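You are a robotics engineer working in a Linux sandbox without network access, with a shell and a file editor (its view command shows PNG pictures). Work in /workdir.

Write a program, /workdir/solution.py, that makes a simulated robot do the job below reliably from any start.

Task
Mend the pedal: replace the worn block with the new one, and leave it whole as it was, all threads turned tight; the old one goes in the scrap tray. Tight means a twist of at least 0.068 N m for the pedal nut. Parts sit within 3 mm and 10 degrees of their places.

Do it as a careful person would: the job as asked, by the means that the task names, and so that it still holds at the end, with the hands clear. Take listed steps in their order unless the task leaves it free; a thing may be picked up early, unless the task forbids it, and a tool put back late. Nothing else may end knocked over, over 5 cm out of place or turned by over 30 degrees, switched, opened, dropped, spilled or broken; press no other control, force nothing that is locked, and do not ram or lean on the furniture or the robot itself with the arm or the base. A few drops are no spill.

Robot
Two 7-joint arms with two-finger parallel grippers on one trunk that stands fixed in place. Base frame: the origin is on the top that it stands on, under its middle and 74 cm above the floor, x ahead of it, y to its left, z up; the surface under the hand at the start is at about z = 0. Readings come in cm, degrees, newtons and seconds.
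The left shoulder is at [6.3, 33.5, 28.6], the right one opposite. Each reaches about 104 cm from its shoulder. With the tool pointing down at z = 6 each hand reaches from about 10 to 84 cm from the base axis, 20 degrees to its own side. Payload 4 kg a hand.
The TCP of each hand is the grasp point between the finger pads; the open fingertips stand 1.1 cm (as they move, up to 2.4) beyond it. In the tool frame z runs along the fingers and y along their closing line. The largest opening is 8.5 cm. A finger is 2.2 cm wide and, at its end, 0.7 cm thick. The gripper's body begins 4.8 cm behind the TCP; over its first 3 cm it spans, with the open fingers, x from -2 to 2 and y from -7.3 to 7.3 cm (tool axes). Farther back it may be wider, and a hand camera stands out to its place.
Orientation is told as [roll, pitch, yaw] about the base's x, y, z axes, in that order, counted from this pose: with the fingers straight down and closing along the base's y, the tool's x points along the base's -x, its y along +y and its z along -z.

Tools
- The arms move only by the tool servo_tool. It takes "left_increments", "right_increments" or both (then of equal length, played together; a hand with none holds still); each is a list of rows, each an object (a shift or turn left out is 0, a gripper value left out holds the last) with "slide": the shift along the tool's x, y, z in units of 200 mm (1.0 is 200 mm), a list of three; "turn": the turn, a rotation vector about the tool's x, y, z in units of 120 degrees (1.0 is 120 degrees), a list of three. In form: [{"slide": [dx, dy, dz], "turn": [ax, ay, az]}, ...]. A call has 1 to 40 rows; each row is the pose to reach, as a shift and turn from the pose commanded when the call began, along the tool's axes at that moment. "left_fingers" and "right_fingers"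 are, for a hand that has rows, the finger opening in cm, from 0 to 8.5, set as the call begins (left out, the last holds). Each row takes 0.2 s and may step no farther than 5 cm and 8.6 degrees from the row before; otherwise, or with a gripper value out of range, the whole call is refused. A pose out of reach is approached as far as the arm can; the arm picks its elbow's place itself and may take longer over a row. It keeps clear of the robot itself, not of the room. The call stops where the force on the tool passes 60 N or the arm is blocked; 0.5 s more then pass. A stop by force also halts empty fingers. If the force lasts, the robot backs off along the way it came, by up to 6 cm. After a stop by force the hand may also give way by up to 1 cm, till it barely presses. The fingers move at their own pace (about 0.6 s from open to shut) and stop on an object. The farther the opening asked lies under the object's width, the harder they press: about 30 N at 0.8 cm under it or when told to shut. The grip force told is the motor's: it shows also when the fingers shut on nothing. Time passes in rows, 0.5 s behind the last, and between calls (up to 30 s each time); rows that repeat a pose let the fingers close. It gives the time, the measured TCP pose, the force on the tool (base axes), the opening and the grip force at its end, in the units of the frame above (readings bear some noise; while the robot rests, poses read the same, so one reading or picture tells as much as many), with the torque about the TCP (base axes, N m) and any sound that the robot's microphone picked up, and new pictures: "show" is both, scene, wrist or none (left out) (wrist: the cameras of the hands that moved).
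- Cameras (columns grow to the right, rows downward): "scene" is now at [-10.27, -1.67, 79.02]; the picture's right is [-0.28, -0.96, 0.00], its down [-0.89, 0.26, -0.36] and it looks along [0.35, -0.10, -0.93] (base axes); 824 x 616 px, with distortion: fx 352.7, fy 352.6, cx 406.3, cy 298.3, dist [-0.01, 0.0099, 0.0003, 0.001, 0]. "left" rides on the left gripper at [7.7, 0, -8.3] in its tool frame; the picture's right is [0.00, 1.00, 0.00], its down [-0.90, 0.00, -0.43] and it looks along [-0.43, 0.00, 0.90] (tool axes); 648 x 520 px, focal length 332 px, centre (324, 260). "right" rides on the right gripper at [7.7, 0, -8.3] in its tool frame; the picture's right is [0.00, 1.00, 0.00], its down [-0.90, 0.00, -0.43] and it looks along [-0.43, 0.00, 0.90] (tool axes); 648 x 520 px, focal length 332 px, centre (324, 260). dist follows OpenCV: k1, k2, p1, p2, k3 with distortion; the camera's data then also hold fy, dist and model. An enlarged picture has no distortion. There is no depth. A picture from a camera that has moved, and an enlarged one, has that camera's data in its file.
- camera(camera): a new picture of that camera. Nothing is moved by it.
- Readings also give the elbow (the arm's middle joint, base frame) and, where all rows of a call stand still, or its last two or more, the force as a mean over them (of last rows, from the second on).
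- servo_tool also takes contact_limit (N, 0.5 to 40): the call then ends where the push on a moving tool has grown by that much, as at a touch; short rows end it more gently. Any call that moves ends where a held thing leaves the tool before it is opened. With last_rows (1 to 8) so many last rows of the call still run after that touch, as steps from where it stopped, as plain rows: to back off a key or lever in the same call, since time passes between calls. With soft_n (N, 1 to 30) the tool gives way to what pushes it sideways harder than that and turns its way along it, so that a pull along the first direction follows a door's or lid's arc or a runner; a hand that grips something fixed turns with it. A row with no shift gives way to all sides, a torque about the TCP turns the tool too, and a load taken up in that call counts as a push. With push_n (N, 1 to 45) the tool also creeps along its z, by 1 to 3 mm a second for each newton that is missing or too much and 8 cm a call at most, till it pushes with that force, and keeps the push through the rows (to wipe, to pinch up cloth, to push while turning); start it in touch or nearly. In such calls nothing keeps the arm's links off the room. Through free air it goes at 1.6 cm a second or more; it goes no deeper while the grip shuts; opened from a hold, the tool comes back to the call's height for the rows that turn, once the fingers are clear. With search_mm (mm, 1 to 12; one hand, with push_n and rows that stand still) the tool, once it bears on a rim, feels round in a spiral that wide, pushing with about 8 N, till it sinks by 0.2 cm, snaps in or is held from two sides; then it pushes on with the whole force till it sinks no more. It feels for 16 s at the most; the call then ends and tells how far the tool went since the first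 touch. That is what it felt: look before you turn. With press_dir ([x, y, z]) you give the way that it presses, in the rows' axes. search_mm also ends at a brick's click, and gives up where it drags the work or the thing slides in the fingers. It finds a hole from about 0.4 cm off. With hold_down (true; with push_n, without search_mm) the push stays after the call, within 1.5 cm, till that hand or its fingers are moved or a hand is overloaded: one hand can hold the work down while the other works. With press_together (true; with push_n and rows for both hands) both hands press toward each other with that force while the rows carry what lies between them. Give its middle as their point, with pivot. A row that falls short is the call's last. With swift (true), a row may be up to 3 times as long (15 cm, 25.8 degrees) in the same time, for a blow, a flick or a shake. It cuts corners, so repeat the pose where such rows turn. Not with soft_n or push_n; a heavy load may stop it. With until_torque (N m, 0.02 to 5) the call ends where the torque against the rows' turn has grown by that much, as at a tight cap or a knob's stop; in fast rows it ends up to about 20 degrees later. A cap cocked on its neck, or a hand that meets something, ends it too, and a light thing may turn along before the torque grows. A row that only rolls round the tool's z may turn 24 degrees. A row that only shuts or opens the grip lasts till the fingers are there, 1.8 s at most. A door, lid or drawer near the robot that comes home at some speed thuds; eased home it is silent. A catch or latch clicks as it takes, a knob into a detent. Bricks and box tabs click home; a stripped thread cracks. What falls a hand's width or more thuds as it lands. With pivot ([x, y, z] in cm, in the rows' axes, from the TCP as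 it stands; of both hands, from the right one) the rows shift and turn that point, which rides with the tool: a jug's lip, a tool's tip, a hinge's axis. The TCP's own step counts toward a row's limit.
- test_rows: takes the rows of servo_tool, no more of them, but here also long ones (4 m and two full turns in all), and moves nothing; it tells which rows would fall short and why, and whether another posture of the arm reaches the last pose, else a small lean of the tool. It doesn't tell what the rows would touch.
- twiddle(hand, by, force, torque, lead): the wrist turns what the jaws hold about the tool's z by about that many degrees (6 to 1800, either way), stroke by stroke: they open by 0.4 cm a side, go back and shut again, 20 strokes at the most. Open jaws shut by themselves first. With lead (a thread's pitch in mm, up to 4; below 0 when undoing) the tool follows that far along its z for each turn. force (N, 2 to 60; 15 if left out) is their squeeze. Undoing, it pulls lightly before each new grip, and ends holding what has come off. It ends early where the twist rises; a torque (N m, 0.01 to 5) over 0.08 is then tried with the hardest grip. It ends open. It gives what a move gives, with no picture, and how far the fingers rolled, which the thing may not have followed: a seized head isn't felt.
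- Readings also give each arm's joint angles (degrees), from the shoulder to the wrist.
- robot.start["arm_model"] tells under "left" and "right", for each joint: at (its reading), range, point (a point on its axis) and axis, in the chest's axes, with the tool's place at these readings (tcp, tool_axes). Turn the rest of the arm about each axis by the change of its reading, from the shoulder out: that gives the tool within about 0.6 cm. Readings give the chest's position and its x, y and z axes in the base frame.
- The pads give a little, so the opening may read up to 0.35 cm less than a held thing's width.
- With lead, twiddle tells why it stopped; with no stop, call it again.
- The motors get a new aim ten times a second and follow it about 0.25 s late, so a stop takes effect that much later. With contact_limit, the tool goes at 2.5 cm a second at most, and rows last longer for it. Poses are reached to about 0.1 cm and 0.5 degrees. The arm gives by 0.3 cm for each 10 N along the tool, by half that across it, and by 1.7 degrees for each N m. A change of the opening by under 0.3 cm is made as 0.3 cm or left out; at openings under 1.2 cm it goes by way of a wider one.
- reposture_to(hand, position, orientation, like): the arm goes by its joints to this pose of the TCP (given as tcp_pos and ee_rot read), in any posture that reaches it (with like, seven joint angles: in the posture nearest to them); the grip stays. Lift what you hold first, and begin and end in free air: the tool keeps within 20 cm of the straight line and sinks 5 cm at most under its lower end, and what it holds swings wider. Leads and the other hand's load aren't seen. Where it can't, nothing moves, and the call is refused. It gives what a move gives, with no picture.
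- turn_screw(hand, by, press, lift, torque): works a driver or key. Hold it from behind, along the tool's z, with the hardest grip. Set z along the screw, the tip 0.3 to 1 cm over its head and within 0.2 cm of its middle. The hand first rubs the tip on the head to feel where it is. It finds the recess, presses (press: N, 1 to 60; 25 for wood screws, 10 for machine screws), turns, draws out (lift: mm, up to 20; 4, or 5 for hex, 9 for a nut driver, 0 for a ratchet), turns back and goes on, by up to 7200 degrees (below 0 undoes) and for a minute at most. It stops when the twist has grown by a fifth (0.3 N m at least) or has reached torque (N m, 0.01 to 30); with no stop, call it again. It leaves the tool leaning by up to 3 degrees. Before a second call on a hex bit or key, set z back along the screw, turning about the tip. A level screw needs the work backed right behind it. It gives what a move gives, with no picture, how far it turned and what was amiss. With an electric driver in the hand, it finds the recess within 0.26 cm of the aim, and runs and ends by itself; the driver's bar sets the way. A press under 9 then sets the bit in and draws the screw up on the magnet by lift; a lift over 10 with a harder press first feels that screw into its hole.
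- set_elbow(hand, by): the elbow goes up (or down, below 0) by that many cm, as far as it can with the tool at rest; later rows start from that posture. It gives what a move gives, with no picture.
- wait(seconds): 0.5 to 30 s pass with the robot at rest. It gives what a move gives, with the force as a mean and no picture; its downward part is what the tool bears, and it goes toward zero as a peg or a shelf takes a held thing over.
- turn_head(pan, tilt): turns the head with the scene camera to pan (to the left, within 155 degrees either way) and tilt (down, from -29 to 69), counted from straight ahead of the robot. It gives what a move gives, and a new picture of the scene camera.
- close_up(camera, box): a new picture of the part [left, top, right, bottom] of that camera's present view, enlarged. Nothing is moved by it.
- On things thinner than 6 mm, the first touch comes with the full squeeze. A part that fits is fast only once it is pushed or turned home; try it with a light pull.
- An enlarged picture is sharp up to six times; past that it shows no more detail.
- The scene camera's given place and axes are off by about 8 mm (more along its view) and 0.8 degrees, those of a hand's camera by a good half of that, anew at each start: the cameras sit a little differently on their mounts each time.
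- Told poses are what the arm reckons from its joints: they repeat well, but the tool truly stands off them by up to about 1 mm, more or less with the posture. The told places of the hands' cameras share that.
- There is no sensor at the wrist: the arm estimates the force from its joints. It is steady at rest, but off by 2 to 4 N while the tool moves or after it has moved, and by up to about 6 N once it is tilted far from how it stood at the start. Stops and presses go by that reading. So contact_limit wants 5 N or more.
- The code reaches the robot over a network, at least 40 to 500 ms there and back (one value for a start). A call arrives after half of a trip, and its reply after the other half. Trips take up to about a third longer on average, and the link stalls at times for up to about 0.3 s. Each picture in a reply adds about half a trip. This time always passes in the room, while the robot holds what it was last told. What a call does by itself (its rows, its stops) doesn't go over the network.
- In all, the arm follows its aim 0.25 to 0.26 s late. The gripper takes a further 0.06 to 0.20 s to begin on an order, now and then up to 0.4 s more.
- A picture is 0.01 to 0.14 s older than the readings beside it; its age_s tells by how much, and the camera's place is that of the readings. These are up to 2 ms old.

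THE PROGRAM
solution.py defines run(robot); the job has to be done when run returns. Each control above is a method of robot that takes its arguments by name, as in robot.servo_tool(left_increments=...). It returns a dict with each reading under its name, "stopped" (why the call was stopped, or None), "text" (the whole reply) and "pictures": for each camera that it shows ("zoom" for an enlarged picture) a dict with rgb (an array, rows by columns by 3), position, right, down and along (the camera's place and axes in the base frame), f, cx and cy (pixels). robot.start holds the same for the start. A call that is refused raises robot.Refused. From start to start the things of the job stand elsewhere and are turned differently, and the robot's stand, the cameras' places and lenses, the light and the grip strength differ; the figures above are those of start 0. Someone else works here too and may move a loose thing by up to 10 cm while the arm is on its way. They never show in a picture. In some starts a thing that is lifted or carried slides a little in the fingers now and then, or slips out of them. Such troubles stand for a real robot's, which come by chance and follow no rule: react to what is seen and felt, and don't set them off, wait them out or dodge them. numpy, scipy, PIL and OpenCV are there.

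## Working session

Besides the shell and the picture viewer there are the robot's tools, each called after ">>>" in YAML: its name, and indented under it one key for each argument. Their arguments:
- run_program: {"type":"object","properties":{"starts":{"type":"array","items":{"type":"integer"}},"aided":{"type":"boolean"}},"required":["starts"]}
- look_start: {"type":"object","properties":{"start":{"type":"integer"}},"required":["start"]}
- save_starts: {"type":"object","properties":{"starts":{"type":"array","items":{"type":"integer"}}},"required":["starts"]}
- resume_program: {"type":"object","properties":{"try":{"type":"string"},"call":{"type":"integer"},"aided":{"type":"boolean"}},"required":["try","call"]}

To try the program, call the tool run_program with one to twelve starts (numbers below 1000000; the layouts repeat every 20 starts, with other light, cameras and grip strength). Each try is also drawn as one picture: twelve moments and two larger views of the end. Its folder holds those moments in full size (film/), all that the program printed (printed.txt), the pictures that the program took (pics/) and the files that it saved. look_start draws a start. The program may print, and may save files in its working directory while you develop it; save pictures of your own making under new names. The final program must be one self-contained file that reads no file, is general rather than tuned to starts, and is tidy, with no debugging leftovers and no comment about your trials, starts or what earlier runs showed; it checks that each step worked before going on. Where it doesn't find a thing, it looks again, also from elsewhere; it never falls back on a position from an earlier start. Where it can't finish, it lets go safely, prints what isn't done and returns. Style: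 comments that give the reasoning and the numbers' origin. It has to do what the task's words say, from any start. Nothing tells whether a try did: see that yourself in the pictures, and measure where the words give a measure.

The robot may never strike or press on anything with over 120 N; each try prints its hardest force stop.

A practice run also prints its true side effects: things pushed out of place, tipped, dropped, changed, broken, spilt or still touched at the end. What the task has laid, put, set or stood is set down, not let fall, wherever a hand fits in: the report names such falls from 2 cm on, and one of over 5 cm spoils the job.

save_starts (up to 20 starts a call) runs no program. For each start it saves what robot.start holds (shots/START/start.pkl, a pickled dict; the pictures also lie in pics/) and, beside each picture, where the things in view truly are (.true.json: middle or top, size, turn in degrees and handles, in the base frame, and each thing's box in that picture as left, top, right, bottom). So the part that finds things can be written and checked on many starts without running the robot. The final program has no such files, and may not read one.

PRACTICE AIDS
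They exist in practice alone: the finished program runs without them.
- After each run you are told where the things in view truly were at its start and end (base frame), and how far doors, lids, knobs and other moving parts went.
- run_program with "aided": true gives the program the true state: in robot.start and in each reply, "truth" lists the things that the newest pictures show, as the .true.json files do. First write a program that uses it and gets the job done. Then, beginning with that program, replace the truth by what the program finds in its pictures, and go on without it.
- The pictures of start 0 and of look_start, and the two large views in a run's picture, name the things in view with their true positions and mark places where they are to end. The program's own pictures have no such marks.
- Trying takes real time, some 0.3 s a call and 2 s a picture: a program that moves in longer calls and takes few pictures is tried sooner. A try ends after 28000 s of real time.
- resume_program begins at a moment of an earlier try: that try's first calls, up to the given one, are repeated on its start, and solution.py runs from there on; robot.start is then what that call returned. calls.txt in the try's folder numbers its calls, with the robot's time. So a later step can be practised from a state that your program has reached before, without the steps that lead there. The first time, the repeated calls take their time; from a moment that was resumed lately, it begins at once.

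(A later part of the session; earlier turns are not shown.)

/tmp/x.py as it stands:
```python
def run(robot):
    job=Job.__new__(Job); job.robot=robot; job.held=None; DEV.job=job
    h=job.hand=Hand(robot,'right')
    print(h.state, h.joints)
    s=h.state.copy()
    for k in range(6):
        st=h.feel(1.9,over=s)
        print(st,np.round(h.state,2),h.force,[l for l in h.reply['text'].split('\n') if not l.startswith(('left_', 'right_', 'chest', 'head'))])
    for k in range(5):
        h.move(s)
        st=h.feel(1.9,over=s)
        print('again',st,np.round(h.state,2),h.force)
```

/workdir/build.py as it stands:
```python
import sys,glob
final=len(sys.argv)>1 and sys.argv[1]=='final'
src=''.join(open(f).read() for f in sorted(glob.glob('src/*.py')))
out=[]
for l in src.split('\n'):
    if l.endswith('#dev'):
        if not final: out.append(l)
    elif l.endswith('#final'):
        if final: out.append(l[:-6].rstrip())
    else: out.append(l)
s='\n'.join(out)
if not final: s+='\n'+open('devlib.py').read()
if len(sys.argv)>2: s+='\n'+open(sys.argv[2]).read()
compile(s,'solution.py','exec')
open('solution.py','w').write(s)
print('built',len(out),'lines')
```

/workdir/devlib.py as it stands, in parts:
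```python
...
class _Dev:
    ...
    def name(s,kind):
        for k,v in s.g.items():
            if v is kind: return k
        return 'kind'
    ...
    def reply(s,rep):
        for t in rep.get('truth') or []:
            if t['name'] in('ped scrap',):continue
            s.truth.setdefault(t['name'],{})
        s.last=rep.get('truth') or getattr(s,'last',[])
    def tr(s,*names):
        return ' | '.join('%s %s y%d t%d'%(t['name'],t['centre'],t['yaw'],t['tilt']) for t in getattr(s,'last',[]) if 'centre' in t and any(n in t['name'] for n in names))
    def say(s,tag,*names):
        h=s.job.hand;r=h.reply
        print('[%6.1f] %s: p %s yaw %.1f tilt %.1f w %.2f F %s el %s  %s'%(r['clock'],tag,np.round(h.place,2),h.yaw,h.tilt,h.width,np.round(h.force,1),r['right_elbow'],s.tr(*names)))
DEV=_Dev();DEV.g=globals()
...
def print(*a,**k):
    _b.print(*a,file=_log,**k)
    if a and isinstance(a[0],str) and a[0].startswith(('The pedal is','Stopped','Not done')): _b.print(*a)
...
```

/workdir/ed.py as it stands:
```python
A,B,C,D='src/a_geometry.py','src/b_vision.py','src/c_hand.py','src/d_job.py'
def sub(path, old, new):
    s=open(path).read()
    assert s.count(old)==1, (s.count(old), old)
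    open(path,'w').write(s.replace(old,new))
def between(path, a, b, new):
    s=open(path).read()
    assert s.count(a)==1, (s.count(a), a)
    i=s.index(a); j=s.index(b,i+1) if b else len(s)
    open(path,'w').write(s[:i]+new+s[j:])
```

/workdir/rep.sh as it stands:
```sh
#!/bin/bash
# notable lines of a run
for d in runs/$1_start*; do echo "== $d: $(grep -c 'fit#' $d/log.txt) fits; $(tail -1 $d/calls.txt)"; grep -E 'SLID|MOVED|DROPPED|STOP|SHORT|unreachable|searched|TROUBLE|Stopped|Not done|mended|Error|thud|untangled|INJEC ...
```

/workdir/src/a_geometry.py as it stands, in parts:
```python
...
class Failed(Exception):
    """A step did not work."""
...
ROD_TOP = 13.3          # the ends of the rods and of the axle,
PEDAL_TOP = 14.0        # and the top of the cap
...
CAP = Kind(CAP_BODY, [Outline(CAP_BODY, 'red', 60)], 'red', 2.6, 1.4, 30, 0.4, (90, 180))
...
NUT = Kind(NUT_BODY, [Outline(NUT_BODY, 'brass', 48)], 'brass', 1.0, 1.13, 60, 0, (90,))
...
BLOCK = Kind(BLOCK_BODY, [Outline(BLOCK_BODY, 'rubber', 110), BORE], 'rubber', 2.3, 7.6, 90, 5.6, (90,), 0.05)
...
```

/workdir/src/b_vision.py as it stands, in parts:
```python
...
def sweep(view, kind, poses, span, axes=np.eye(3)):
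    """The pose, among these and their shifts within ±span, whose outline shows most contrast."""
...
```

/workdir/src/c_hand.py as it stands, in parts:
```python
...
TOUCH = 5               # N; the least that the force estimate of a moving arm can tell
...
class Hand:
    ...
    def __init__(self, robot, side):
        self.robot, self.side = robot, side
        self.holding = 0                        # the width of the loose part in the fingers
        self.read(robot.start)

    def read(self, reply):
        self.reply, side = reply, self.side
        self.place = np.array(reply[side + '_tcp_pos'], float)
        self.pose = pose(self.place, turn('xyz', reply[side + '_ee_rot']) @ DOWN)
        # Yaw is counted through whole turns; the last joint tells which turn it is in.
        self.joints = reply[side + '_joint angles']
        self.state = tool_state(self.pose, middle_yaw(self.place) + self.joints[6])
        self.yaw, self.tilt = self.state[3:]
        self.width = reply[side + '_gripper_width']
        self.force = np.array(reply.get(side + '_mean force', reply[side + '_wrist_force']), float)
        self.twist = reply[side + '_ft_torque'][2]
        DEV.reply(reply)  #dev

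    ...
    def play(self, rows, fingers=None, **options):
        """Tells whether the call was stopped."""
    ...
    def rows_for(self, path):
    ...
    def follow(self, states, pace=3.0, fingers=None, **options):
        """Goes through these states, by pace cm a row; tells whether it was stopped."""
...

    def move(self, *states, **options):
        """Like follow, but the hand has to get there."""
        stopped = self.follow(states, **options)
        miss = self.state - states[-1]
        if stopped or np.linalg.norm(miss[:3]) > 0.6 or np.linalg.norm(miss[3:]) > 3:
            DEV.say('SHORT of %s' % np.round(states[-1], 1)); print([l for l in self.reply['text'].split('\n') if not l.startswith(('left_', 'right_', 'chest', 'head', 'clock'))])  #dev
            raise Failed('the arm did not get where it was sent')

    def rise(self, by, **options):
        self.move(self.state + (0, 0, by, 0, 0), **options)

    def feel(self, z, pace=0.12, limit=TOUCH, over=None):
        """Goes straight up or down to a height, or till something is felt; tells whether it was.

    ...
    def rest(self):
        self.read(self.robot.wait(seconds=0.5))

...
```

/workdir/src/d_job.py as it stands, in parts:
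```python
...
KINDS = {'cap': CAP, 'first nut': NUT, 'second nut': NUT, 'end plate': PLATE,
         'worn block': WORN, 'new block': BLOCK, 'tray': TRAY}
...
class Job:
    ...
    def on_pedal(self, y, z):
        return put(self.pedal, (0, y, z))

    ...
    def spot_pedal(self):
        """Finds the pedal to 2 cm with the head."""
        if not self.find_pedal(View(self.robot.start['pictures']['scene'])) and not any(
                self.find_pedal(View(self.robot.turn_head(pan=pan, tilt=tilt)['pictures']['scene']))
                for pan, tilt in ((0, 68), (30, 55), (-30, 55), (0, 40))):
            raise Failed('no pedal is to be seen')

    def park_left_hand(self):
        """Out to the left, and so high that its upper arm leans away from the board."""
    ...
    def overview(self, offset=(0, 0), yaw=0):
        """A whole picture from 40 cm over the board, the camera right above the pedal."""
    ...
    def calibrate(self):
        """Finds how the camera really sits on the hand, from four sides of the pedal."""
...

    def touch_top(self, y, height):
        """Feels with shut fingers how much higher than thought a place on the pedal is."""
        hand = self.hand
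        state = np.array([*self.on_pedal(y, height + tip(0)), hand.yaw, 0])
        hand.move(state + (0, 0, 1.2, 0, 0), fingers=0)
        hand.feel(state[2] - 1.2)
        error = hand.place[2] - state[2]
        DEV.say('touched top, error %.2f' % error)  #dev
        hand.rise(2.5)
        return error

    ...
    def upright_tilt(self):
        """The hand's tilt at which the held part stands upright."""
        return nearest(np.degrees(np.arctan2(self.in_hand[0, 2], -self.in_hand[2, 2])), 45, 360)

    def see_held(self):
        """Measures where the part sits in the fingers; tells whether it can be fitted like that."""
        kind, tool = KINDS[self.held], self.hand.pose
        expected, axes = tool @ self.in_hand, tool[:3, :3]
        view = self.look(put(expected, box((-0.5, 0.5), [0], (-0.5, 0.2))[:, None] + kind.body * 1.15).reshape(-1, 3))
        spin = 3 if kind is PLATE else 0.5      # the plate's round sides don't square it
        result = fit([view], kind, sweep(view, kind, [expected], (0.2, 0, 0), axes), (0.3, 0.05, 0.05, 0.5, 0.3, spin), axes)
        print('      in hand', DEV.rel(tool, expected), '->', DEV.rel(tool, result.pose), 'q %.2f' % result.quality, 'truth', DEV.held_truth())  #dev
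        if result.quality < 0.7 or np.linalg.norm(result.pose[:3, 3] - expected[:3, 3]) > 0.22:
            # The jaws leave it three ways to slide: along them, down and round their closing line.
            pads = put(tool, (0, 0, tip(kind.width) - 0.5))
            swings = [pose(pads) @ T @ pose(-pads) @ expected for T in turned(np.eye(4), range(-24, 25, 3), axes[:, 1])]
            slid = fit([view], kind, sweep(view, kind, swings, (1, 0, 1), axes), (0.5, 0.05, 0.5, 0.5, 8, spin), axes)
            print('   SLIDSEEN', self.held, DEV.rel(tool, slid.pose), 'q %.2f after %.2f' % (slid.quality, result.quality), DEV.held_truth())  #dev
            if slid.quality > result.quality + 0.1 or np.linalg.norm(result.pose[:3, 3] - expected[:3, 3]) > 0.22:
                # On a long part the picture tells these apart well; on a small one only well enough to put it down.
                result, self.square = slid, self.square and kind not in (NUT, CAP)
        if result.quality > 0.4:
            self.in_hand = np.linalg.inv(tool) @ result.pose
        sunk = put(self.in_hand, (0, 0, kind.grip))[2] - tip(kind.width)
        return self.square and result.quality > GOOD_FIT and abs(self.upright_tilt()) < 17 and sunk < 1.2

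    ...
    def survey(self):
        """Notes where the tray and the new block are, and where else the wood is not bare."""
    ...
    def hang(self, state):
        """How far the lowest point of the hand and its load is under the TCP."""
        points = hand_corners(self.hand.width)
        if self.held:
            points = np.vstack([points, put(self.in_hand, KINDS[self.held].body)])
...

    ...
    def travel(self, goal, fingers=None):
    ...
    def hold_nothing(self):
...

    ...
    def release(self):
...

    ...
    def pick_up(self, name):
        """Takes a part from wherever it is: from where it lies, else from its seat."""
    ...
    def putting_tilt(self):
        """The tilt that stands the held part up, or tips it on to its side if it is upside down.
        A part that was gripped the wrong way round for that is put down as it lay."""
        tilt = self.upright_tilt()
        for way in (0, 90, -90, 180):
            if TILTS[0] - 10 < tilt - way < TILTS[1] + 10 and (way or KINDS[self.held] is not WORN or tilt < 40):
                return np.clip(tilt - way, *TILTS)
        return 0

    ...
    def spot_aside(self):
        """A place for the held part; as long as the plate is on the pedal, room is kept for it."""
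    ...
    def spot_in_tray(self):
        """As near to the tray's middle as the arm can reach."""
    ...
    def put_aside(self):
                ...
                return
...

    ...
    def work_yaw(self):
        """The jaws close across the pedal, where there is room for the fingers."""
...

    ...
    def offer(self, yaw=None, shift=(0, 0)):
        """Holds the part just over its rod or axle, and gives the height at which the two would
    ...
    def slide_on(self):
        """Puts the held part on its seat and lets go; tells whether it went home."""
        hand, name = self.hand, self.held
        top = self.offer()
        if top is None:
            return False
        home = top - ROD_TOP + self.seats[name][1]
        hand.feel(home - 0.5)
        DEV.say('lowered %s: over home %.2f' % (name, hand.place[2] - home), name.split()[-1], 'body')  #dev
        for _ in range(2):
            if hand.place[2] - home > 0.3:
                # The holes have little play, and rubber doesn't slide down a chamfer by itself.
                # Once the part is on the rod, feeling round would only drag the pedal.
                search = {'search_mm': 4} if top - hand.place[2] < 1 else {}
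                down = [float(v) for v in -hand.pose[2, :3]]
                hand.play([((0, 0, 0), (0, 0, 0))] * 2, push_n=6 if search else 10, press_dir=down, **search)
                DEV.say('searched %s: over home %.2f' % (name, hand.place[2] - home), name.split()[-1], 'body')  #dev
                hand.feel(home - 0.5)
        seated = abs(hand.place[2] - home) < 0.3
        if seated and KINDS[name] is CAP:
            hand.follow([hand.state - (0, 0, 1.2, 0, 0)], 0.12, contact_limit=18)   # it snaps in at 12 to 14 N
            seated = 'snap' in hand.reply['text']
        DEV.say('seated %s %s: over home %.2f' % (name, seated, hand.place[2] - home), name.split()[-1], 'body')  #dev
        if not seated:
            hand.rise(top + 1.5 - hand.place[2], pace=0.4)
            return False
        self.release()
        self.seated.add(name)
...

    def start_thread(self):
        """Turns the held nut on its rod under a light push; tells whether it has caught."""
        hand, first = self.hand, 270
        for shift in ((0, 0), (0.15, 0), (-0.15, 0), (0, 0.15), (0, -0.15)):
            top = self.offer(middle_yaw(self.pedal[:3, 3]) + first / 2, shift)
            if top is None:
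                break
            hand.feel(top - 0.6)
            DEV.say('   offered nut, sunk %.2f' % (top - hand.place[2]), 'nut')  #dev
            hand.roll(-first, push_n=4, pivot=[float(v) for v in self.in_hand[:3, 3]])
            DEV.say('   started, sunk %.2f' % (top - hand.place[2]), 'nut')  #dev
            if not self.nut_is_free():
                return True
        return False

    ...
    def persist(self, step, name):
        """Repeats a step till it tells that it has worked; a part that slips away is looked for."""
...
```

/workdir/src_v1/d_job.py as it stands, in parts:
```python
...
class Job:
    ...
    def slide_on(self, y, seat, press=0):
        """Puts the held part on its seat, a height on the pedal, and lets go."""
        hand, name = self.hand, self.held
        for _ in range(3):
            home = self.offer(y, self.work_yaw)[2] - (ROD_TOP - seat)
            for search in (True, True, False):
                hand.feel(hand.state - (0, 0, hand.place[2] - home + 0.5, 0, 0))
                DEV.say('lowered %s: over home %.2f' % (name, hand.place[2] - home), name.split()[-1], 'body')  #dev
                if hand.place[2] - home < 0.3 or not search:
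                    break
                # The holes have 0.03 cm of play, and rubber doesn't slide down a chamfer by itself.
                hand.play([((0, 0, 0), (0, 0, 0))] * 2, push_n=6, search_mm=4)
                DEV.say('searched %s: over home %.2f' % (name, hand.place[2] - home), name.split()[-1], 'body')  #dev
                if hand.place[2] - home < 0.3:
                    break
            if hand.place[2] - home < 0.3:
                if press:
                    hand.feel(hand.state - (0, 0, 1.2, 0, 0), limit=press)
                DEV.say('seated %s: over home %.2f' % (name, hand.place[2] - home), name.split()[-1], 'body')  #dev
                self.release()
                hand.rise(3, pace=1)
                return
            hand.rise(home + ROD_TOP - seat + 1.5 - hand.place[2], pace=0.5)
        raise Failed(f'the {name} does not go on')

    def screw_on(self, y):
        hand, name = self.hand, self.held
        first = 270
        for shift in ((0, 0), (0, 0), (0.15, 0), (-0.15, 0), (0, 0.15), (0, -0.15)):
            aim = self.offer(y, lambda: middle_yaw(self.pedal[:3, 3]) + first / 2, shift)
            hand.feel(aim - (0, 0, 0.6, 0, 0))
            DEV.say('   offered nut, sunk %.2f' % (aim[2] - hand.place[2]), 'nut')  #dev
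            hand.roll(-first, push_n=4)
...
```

```bash
cd /workdir && cp -r src src_v3 && cat > /tmp/e.py <<'EOF'
from ed import *
sub(C,"""        self.holding = 0                        # the width of the loose part in the fingers
""","""        self.holding = 0                        # the width of the loose part in the fingers
        self.heard = ''                         # the sounds since this was last emptied
""")
sub(C,"""        self.twist = reply[side + '_ft_torque'][2]
""","""        self.twist = reply[side + '_ft_torque'][2]  #dev
        self.heard += ''.join(line for line in reply['text'].splitlines() if line.startswith('heard'))
""")
between(C,"    def move(self, *states","    def rise(",'''    def move(self, *states, **options):
        """Like follow, but the hand has to get there.  An arm that was bent by a load falls short once."""
        for way in (states, states[-1:]):
            if self.follow(way, **options):
                break
            miss = self.state - states[-1]
            if np.linalg.norm(miss[:3]) < 0.6 and np.linalg.norm(miss[3:]) < 3:
                return
            DEV.say('SHORT of %s' % np.round(states[-1], 1)); print([l for l in self.reply['text'].split('\\n') if not l.startswith(('left_', 'right_', 'chest', 'head', 'clock'))])  #dev
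        raise Failed('the arm did not get where it was sent')

''')
sub(D,"    def touch_top(self, y, height):","    def touch_top(self, y, height, limit=TOUCH):")
sub(D,"        hand.feel(state[2] - 1.2)\n        error","        hand.feel(state[2] - 1.2, limit=limit)\n        error")
between(D,"        seated = abs(hand.place[2] - home) < 0.3\n","    def start_thread",'''        DEV.say('seated %s: over home %.2f' % (name, hand.place[2] - home), name.split()[-1], 'body')  #dev
        if abs(hand.place[2] - home) > leeway:
            hand.rise(top + 1.5 - hand.place[2], pace=0.4)
            return False
        self.release()
        self.seated.add(name)
        hand.rise(3, pace=1)
        if kind is CAP:
            # It snaps in at 12 to 14 N.  Held by its sides it would slide in the fingers first.
            self.touch_top(0, PEDAL_TOP, limit=18)
            return 'snap' in hand.heard
        return True

''')
sub(D,"""        hand, name = self.hand, self.held
        top = self.offer()
        if top is None:
            return False
        home = top - ROD_TOP + self.seats[name][1]
""","""        hand, name, kind = self.hand, self.held, KINDS[self.held]
        top = self.offer()
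        if top is None:
            return False
        # The long block may slide in the fingers on its way down, but nothing can stop it half way.
        home, leeway = top - ROD_TOP + self.seats[name][1], 0.7 if kind is BLOCK else 0.3
        hand.heard = ''
""")
sub(D,"            if hand.place[2] - home > 0.3:\n","            if hand.place[2] - home > leeway:\n")
sub(D,"""        tilt = self.upright_tilt()
        for way in (0, 90, -90, 180):
""","""        tilt = self.upright_tilt()
        if KINDS[self.held] in (NUT, CAP) and abs(tilt) < 20:       # squat enough to right itself
            return 0
        for way in (0, 90, -90, 180):
""")
sub(D,"sweep(view, kind, [expected], (0.2, 0, 0), axes), (0.3, 0.05, 0.05, 0.5, 0.3, spin), axes)","sweep(view, kind, [expected], (0.2, 0.1, 0), axes), (0.3, 0.1, 0.05, 0.5, 0.3, spin), axes)")
sub(D,"(1, 0, 1), axes), (0.5, 0.05, 0.5, 0.5, 8, spin), axes)","(1, 0.1, 1), axes), (0.5, 0.1, 0.5, 0.5, 8, spin), axes)")
EOF
python3 /tmp/e.py && python3 build.py && cat off.py && sed -n 1,45p runs/027_start6/calls.txt && sed -n 28,60p runs/027_start6/printed.txt | cut -c1-200
```

```text
built 1519 lines
import pickle,sys,glob,json,time
exec(''.join(open(f).read() for f in ('src/a_geometry.py','src/b_vision.py','src/c_hand.py','src/d_job.py','devlib.py')).replace("DEV.reply(reply)","pass").split('import builtins as _b')[0])
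DEV.save=False;DEV.quiet=True
np.set_printoptions(precision=2,suppress=True,linewidth=200)
def load(f):
    d=pickle.load(open(f,'rb'));pic=dict(d['pic'],rgb=cv2.imdecode(d['jpg'],1))
    v=View(pic,d['mount'],d['cast'])
    v.hidden=v.cover([put(d['tool'],box(*r)) for r in finger_boxes(d['w'])])
    d['T']={t['name']:t for t in d['truth'] if 'centre' in t}
    return v,d
def show(v,kind,T,f='v/o.png'): cv2.imwrite(f,DEV.overlay(v,kind,T)[...,::-1])
1 5.7 s servo_tool
2 7.1 s servo_tool
3 13.0 s reposture_to
4 16.2 s servo_tool
5 16.3 s camera
6 16.9 s test_rows
7 18.6 s servo_tool
8 18.7 s close_up
9 19.1 s test_rows
10 22.3 s servo_tool
11 22.4 s close_up
12 22.8 s test_rows
13 26.0 s servo_tool
14 26.1 s close_up
15 26.5 s test_rows
16 29.7 s servo_tool
17 29.8 s close_up
18 30.2 s test_rows
19 36.0 s servo_tool
20 36.1 s close_up
21 38.1 s servo_tool
22 41.4 s servo_tool
23 42.6 s servo_tool
24 43.6 s servo_tool
25 46.8 s servo_tool
26 46.9 s camera
27 48.2 s servo_tool
28 48.3 s camera
29 48.6 s close_up
30 49.0 s close_up
31 52.7 s servo_tool
32 52.8 s close_up
33 53.8 s servo_tool
34 55.1 s servo_tool
35 56.4 s servo_tool
36 58.8 s servo_tool
37 59.1 s test_rows
38 59.7 s test_rows
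39 63.5 s servo_tool
40 63.6 s close_up
41 64.8 s servo_tool
42 66.2 s servo_tool
43 69.0 s servo_tool
44 70.5 s servo_tool
45 71.7 s servo_tool
      truth scrap tray [18.0, -18.5, 2.3] y-90 t0
      fit#23 BLOCK q 1.00 seen 1.00 at [23.19 18.36  0.95] yaw 4.1 tilt 0.1
      fit#24 BLOCK q 0.27 seen 1.00 at [25.65 24.33  2.14] yaw 105.8 tilt 87.8
      truth rubber block [18.5, 1.3, 9.4] y-90 t0 | new block [23.3, 18.4, 4.7] y-88 t0 | worn block [18.5, -5.3, 9.4] y-90 t0
      fit#25 PEDAL q 0.98 seen 0.82 at [18.53 -1.95  0.94] yaw 0.4 tilt 0.0
      pedal truth pedal body [18.5, -2.0, 7.5] y-90 t0
[  56.4] closed on cap: p [18.52 -1.92 16.35] yaw -89.5 tilt -0.1 w 2.60 F [-1.5  2.4 -1. ] el [13.82, -24.1, 69.0]  
   HEARD ['heard: pop']
[  58.8] lifted cap: p [18.47 -1.94 18.59] yaw -89.5 tilt -0.2 w 2.60 F [-1.7  0.9  0.2] el [12.73, -25.49, 69.39]  pedal cap [18.5, -2.0, 16.5] y-90 t1 | pedal body [18.5, -2.0, 7.5] y-90 t0
   spot for end plate [ 12.9  12.9   3.2 -60.    0. ] need 2
   spot for cap [ 1.69e+01  1.70e+01  3.80e+00 -1.50e+02 -1.00e-01] need 2
      fit#26 CAP q 0.85 seen 0.77 at [16.88 16.91  4.33] yaw -150.1 tilt 0.3
      in hand [-0.03 -0.    2.81] rot [-0.3  0.1  0.1] -> [-0.08  0.03  2.84] rot [-0.3  0.1  0.1] q 0.85 truth pedal cap foot~[-0.06  0.05  2.78] t0 (hand tilt 0)
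[  70.5] set down cap: p [16.88 16.99  3.73] yaw -150.0 tilt -0.6 w 2.60 F [-1.7  1.3  1. ] el [14.4, -3.92, 57.81]  
      fit#27 CAP q 1.00 seen 1.00 at [16.79 17.    0.91] yaw 0.8 tilt 0.2
      fit#28 CAP q 0.38 seen 1.00 at [17.56 17.63  2.23] yaw -151.0 tilt 93.6
      fit#29 CAP q 0.95 seen 1.00 at [16.96 17.11  2.31] yaw -167.0 tilt 179.6
      truth pedal cap [16.7, 17.0, 1.6] y-150 t0
      fit#30 TRAY q 0.93 seen 1.00 at [ 18.12 -18.5    0.95] yaw 0.2 tilt 0.0
      truth scrap tray [18.0, -18.5, 2.3] y-90 t0
      fit#31 BLOCK q 1.00 seen 1.00 at [23.19 18.37  0.97] yaw 4.1 tilt 0.2
      fit#32 BLOCK q 0.29 seen 1.00 at [25.48 23.63  2.15] yaw 171.6 tilt 90.2
      truth rubber block [18.5, 1.3, 9.4] y-90 t0 | new block [23.3, 18.4, 4.7] y-88 t0 | worn block [18.5, -5.3, 9.4] y-90 t0
      fit#33 PEDAL q 1.00 seen 0.74 at [18.52 -1.96  0.94] yaw 0.4 tilt 0.0
      pedal truth pedal body [18.5, -2.0, 7.5] y-90 t0
      pull dz 0.00 dF -5.8
      pull dz 0.00 dF -6.2
      pull dz 0.00 dF -5.6
      pull dz 0.00 dF -5.7
      pull dz 0.20 dF 0.2
[ 200.0]    undone in 13: p [18.55 -5.24 17.47] yaw 0.5 tilt -0.3 w 1.00 F [-0.5  1.3  0.1] el [26.92, -30.51, 65.11]  pedal nut [18.5, 1.4, 14.0] y-90 t0 | pedal nut [18.5, -5.2, 15.5] y90 t1
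   spot for end plate [ 12.9   8.9   3.2 -30.    0. ] need 2
   spot for first nut [  10.8   17.9    3.5 -180.    -0.3] need 2
```

```bash
cd /workdir && cat > drop.py <<'EOF'
def run(robot):
    job = Job(robot); hand = job.hand
    job.spot_pedal(); job.park_left_hand(); job.calibrate()
    rng = np.random.default_rng(int(abs(robot.start['right_tcp_pos'][0]) * 100) + SEED)
    def regain(name):
        if not job.held: job.pick_up(name)
        if job.see_held(): return True
        job.put_aside(); return False
    try:
        for name in STRIP: job.persist(job.strip, name)
        job.survey()
        for trial, name in enumerate(TRIALS):
            job.persist(regain, name)
            DEV.say('REGAINED %s %s' % (name, DEV.held_truth()))
            # somewhere between the pedal and the place where it would be put
            place, yaw = job.spot_in_tray() if name == 'worn block' else job.spot_aside()
            seat = job.on_pedal(job.seats[name][0], PEDAL_TOP + 1.5)
            share = rng.choice([0, 0.15, 0.4, 0.7, 1.0])
            state = np.array([*(seat[:2] + share * (place - seat)[:2] + rng.normal(0, 0.7, 2)), seat[2], job.work_yaw() + share * (yaw - job.work_yaw()), 0])
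            state[2] += job.hang(state) - (rng.uniform(0, 10) if share == 1 else 0)
            job.travel(state)
            way = (place - seat) * (1, 1, 0); way *= rng.choice([0, 3, 3]) / np.linalg.norm(way) * (share < 1)
            job.hold_nothing()
            hand.play(hand.rows_for([state + (*(way * k), 0, 0) for k in (0.5, 1, 2, 2)]), KINDS[name].width + 0.5)
            hand.rest(); hand.rest()
            DEV.got(robot.camera(camera='scene'))
            print('INJECT %d %s share %.2f from %s ->' % (trial, name, share, state.round(1)), DEV.tr(name.split()[-1]), '| pedal', job.pedal[:2, 3].round(1))
        job.persist(regain, name)
        DEV.say('REGAINED %s %s' % (name, DEV.held_truth()))
        job.put_aside(); job.overview()
        print('The pedal is fine')
    except (Failed, robot.Refused) as failure:
        DEV.trouble(); print('Stopped', failure); DEV.fail()
EOF
(echo "SEED=0; STRIP=[]; TRIALS=['cap']*5"; cat drop.py) > /tmp/x.py && python3 build.py dev /tmp/x.py && sed -i 's/INJECT/INJECT|REGAINED/' rep.sh
```

```text
built 1519 lines
```

>>> run_program:
  starts: [5,8]
  aided: true

```text
start 5: the program ran to its end; ended at 143 s after 99 calls; force stops 0; side effects: none; picture: runs/028_start5/film.png
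truly, at the start (base frame, cm): rubber block middle [28.5, 11.3, 9.4], turned -90.0 degrees; new block middle [34.3, 16.7, 4.7], turned 158.0 degrees; end plate middle [28.5, 8.0, 13.3], turned -90.0 degrees; pedal nut middle [28.5, 11.3, 14.0], turned -90.0 degrees; pedal nut middle [28.5, 4.7, 14.0], turned -90.0 degrees; pedal cap middle [28.5, 8.0, 14.2], turned -90.0 degrees; worn block middle [28.5, 4.7, 9.4], turned -90.0 degrees; ped scrap top [28.0, -8.5, 1.3], turned -90.0 degrees; pedal leaflet middle [53.2, 6.1, 13.3], turned -87.0 degrees; pedal body middle [28.5, 8.0, 7.5], turned -90.0 degrees; scrap tray middle [28.0, -8.5, 2.3], turned -90.0 degrees; pedal board middle [28.0, 8.0, 0.8], turned -90.0 degrees
truly, at the end (base frame, cm): rubber block middle [28.5, 11.3, 9.4], turned -90.0 degrees; new block middle [34.3, 16.7, 4.7], turned 158.0 degrees; end plate middle [28.5, 8.0, 13.3], turned -90.0 degrees; pedal nut middle [28.5, 11.3, 14.0], turned -90.0 degrees; pedal nut middle [28.5, 4.7, 14.0], turned -90.0 degrees; pedal cap middle [35.1, 12.8, 2.2], turned 85.0 degrees; worn block middle [28.5, 4.7, 9.4], turned -90.0 degrees; ped scrap top [28.0, -8.5, 1.3], turned -90.0 degrees; pedal leaflet middle [53.2, 6.1, 13.3], turned -87.0 degrees; pedal body middle [28.5, 8.0, 7.5], turned -90.0 degrees; pedal board middle [28.0, 8.0, 0.8], turned -90.0 degrees; scrap tray middle [28.0, -8.5, 2.3], turned -90.0 degrees
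Stopped there is no room to grasp the cap

start 8: the program ran to its end; ended at 495 s after 334 calls; force stops 0; side effects: none; picture: runs/028_start8/film.png
truly, at the start (base frame, cm): rubber block middle [33.5, 6.3, 9.4], turned -90.0 degrees; new block middle [38.7, 19.0, 4.7], turned 76.0 degrees; end plate middle [33.5, 3.0, 13.3], turned -90.0 degrees; pedal nut middle [33.5, 6.3, 14.0], turned -90.0 degrees; pedal nut middle [33.5, -0.3, 14.0], turned -90.0 degrees; pedal cap middle [33.5, 3.0, 14.2], turned -90.0 degrees; worn block middle [33.5, -0.3, 9.4], turned -90.0 degrees; ped scrap top [33.0, -13.5, 1.3], turned -90.0 degrees; scrap tray middle [33.0, -13.5, 2.3], turned -90.0 degrees; pedal body middle [33.5, 3.0, 7.5], turned -90.0 degrees; pedal leaflet middle [56.0, 8.9, 13.3], turned -94.0 degrees; pedal board middle [33.0, 3.0, 0.8], turned -90.0 degrees
truly, at the end (base frame, cm): rubber block middle [32.6, 6.4, 9.4], turned -84.0 degrees; new block middle [38.7, 19.0, 4.7], turned 76.0 degrees; end plate middle [32.9, 3.2, 13.3], turned -84.0 degrees; pedal nut middle [32.6, 6.4, 14.0], turned -89.0 degrees; pedal nut middle [33.2, -0.1, 14.0], turned -84.0 degrees; pedal cap middle [38.4, 3.3, 1.6], turned 168.0 degrees; worn block middle [33.2, -0.1, 9.4], turned -84.0 degrees; ped scrap top [33.0, -13.5, 1.3], turned -90.0 degrees; pedal leaflet middle [56.0, 8.9, 13.3], turned -94.0 degrees; pedal body middle [32.9, 3.1, 7.5], turned -84.0 degrees; pedal board middle [33.0, 3.0, 0.8], turned -90.0 degrees; scrap tray middle [33.0, -13.5, 2.3], turned -90.0 degrees
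Stopped there is no room to grasp the cap
```

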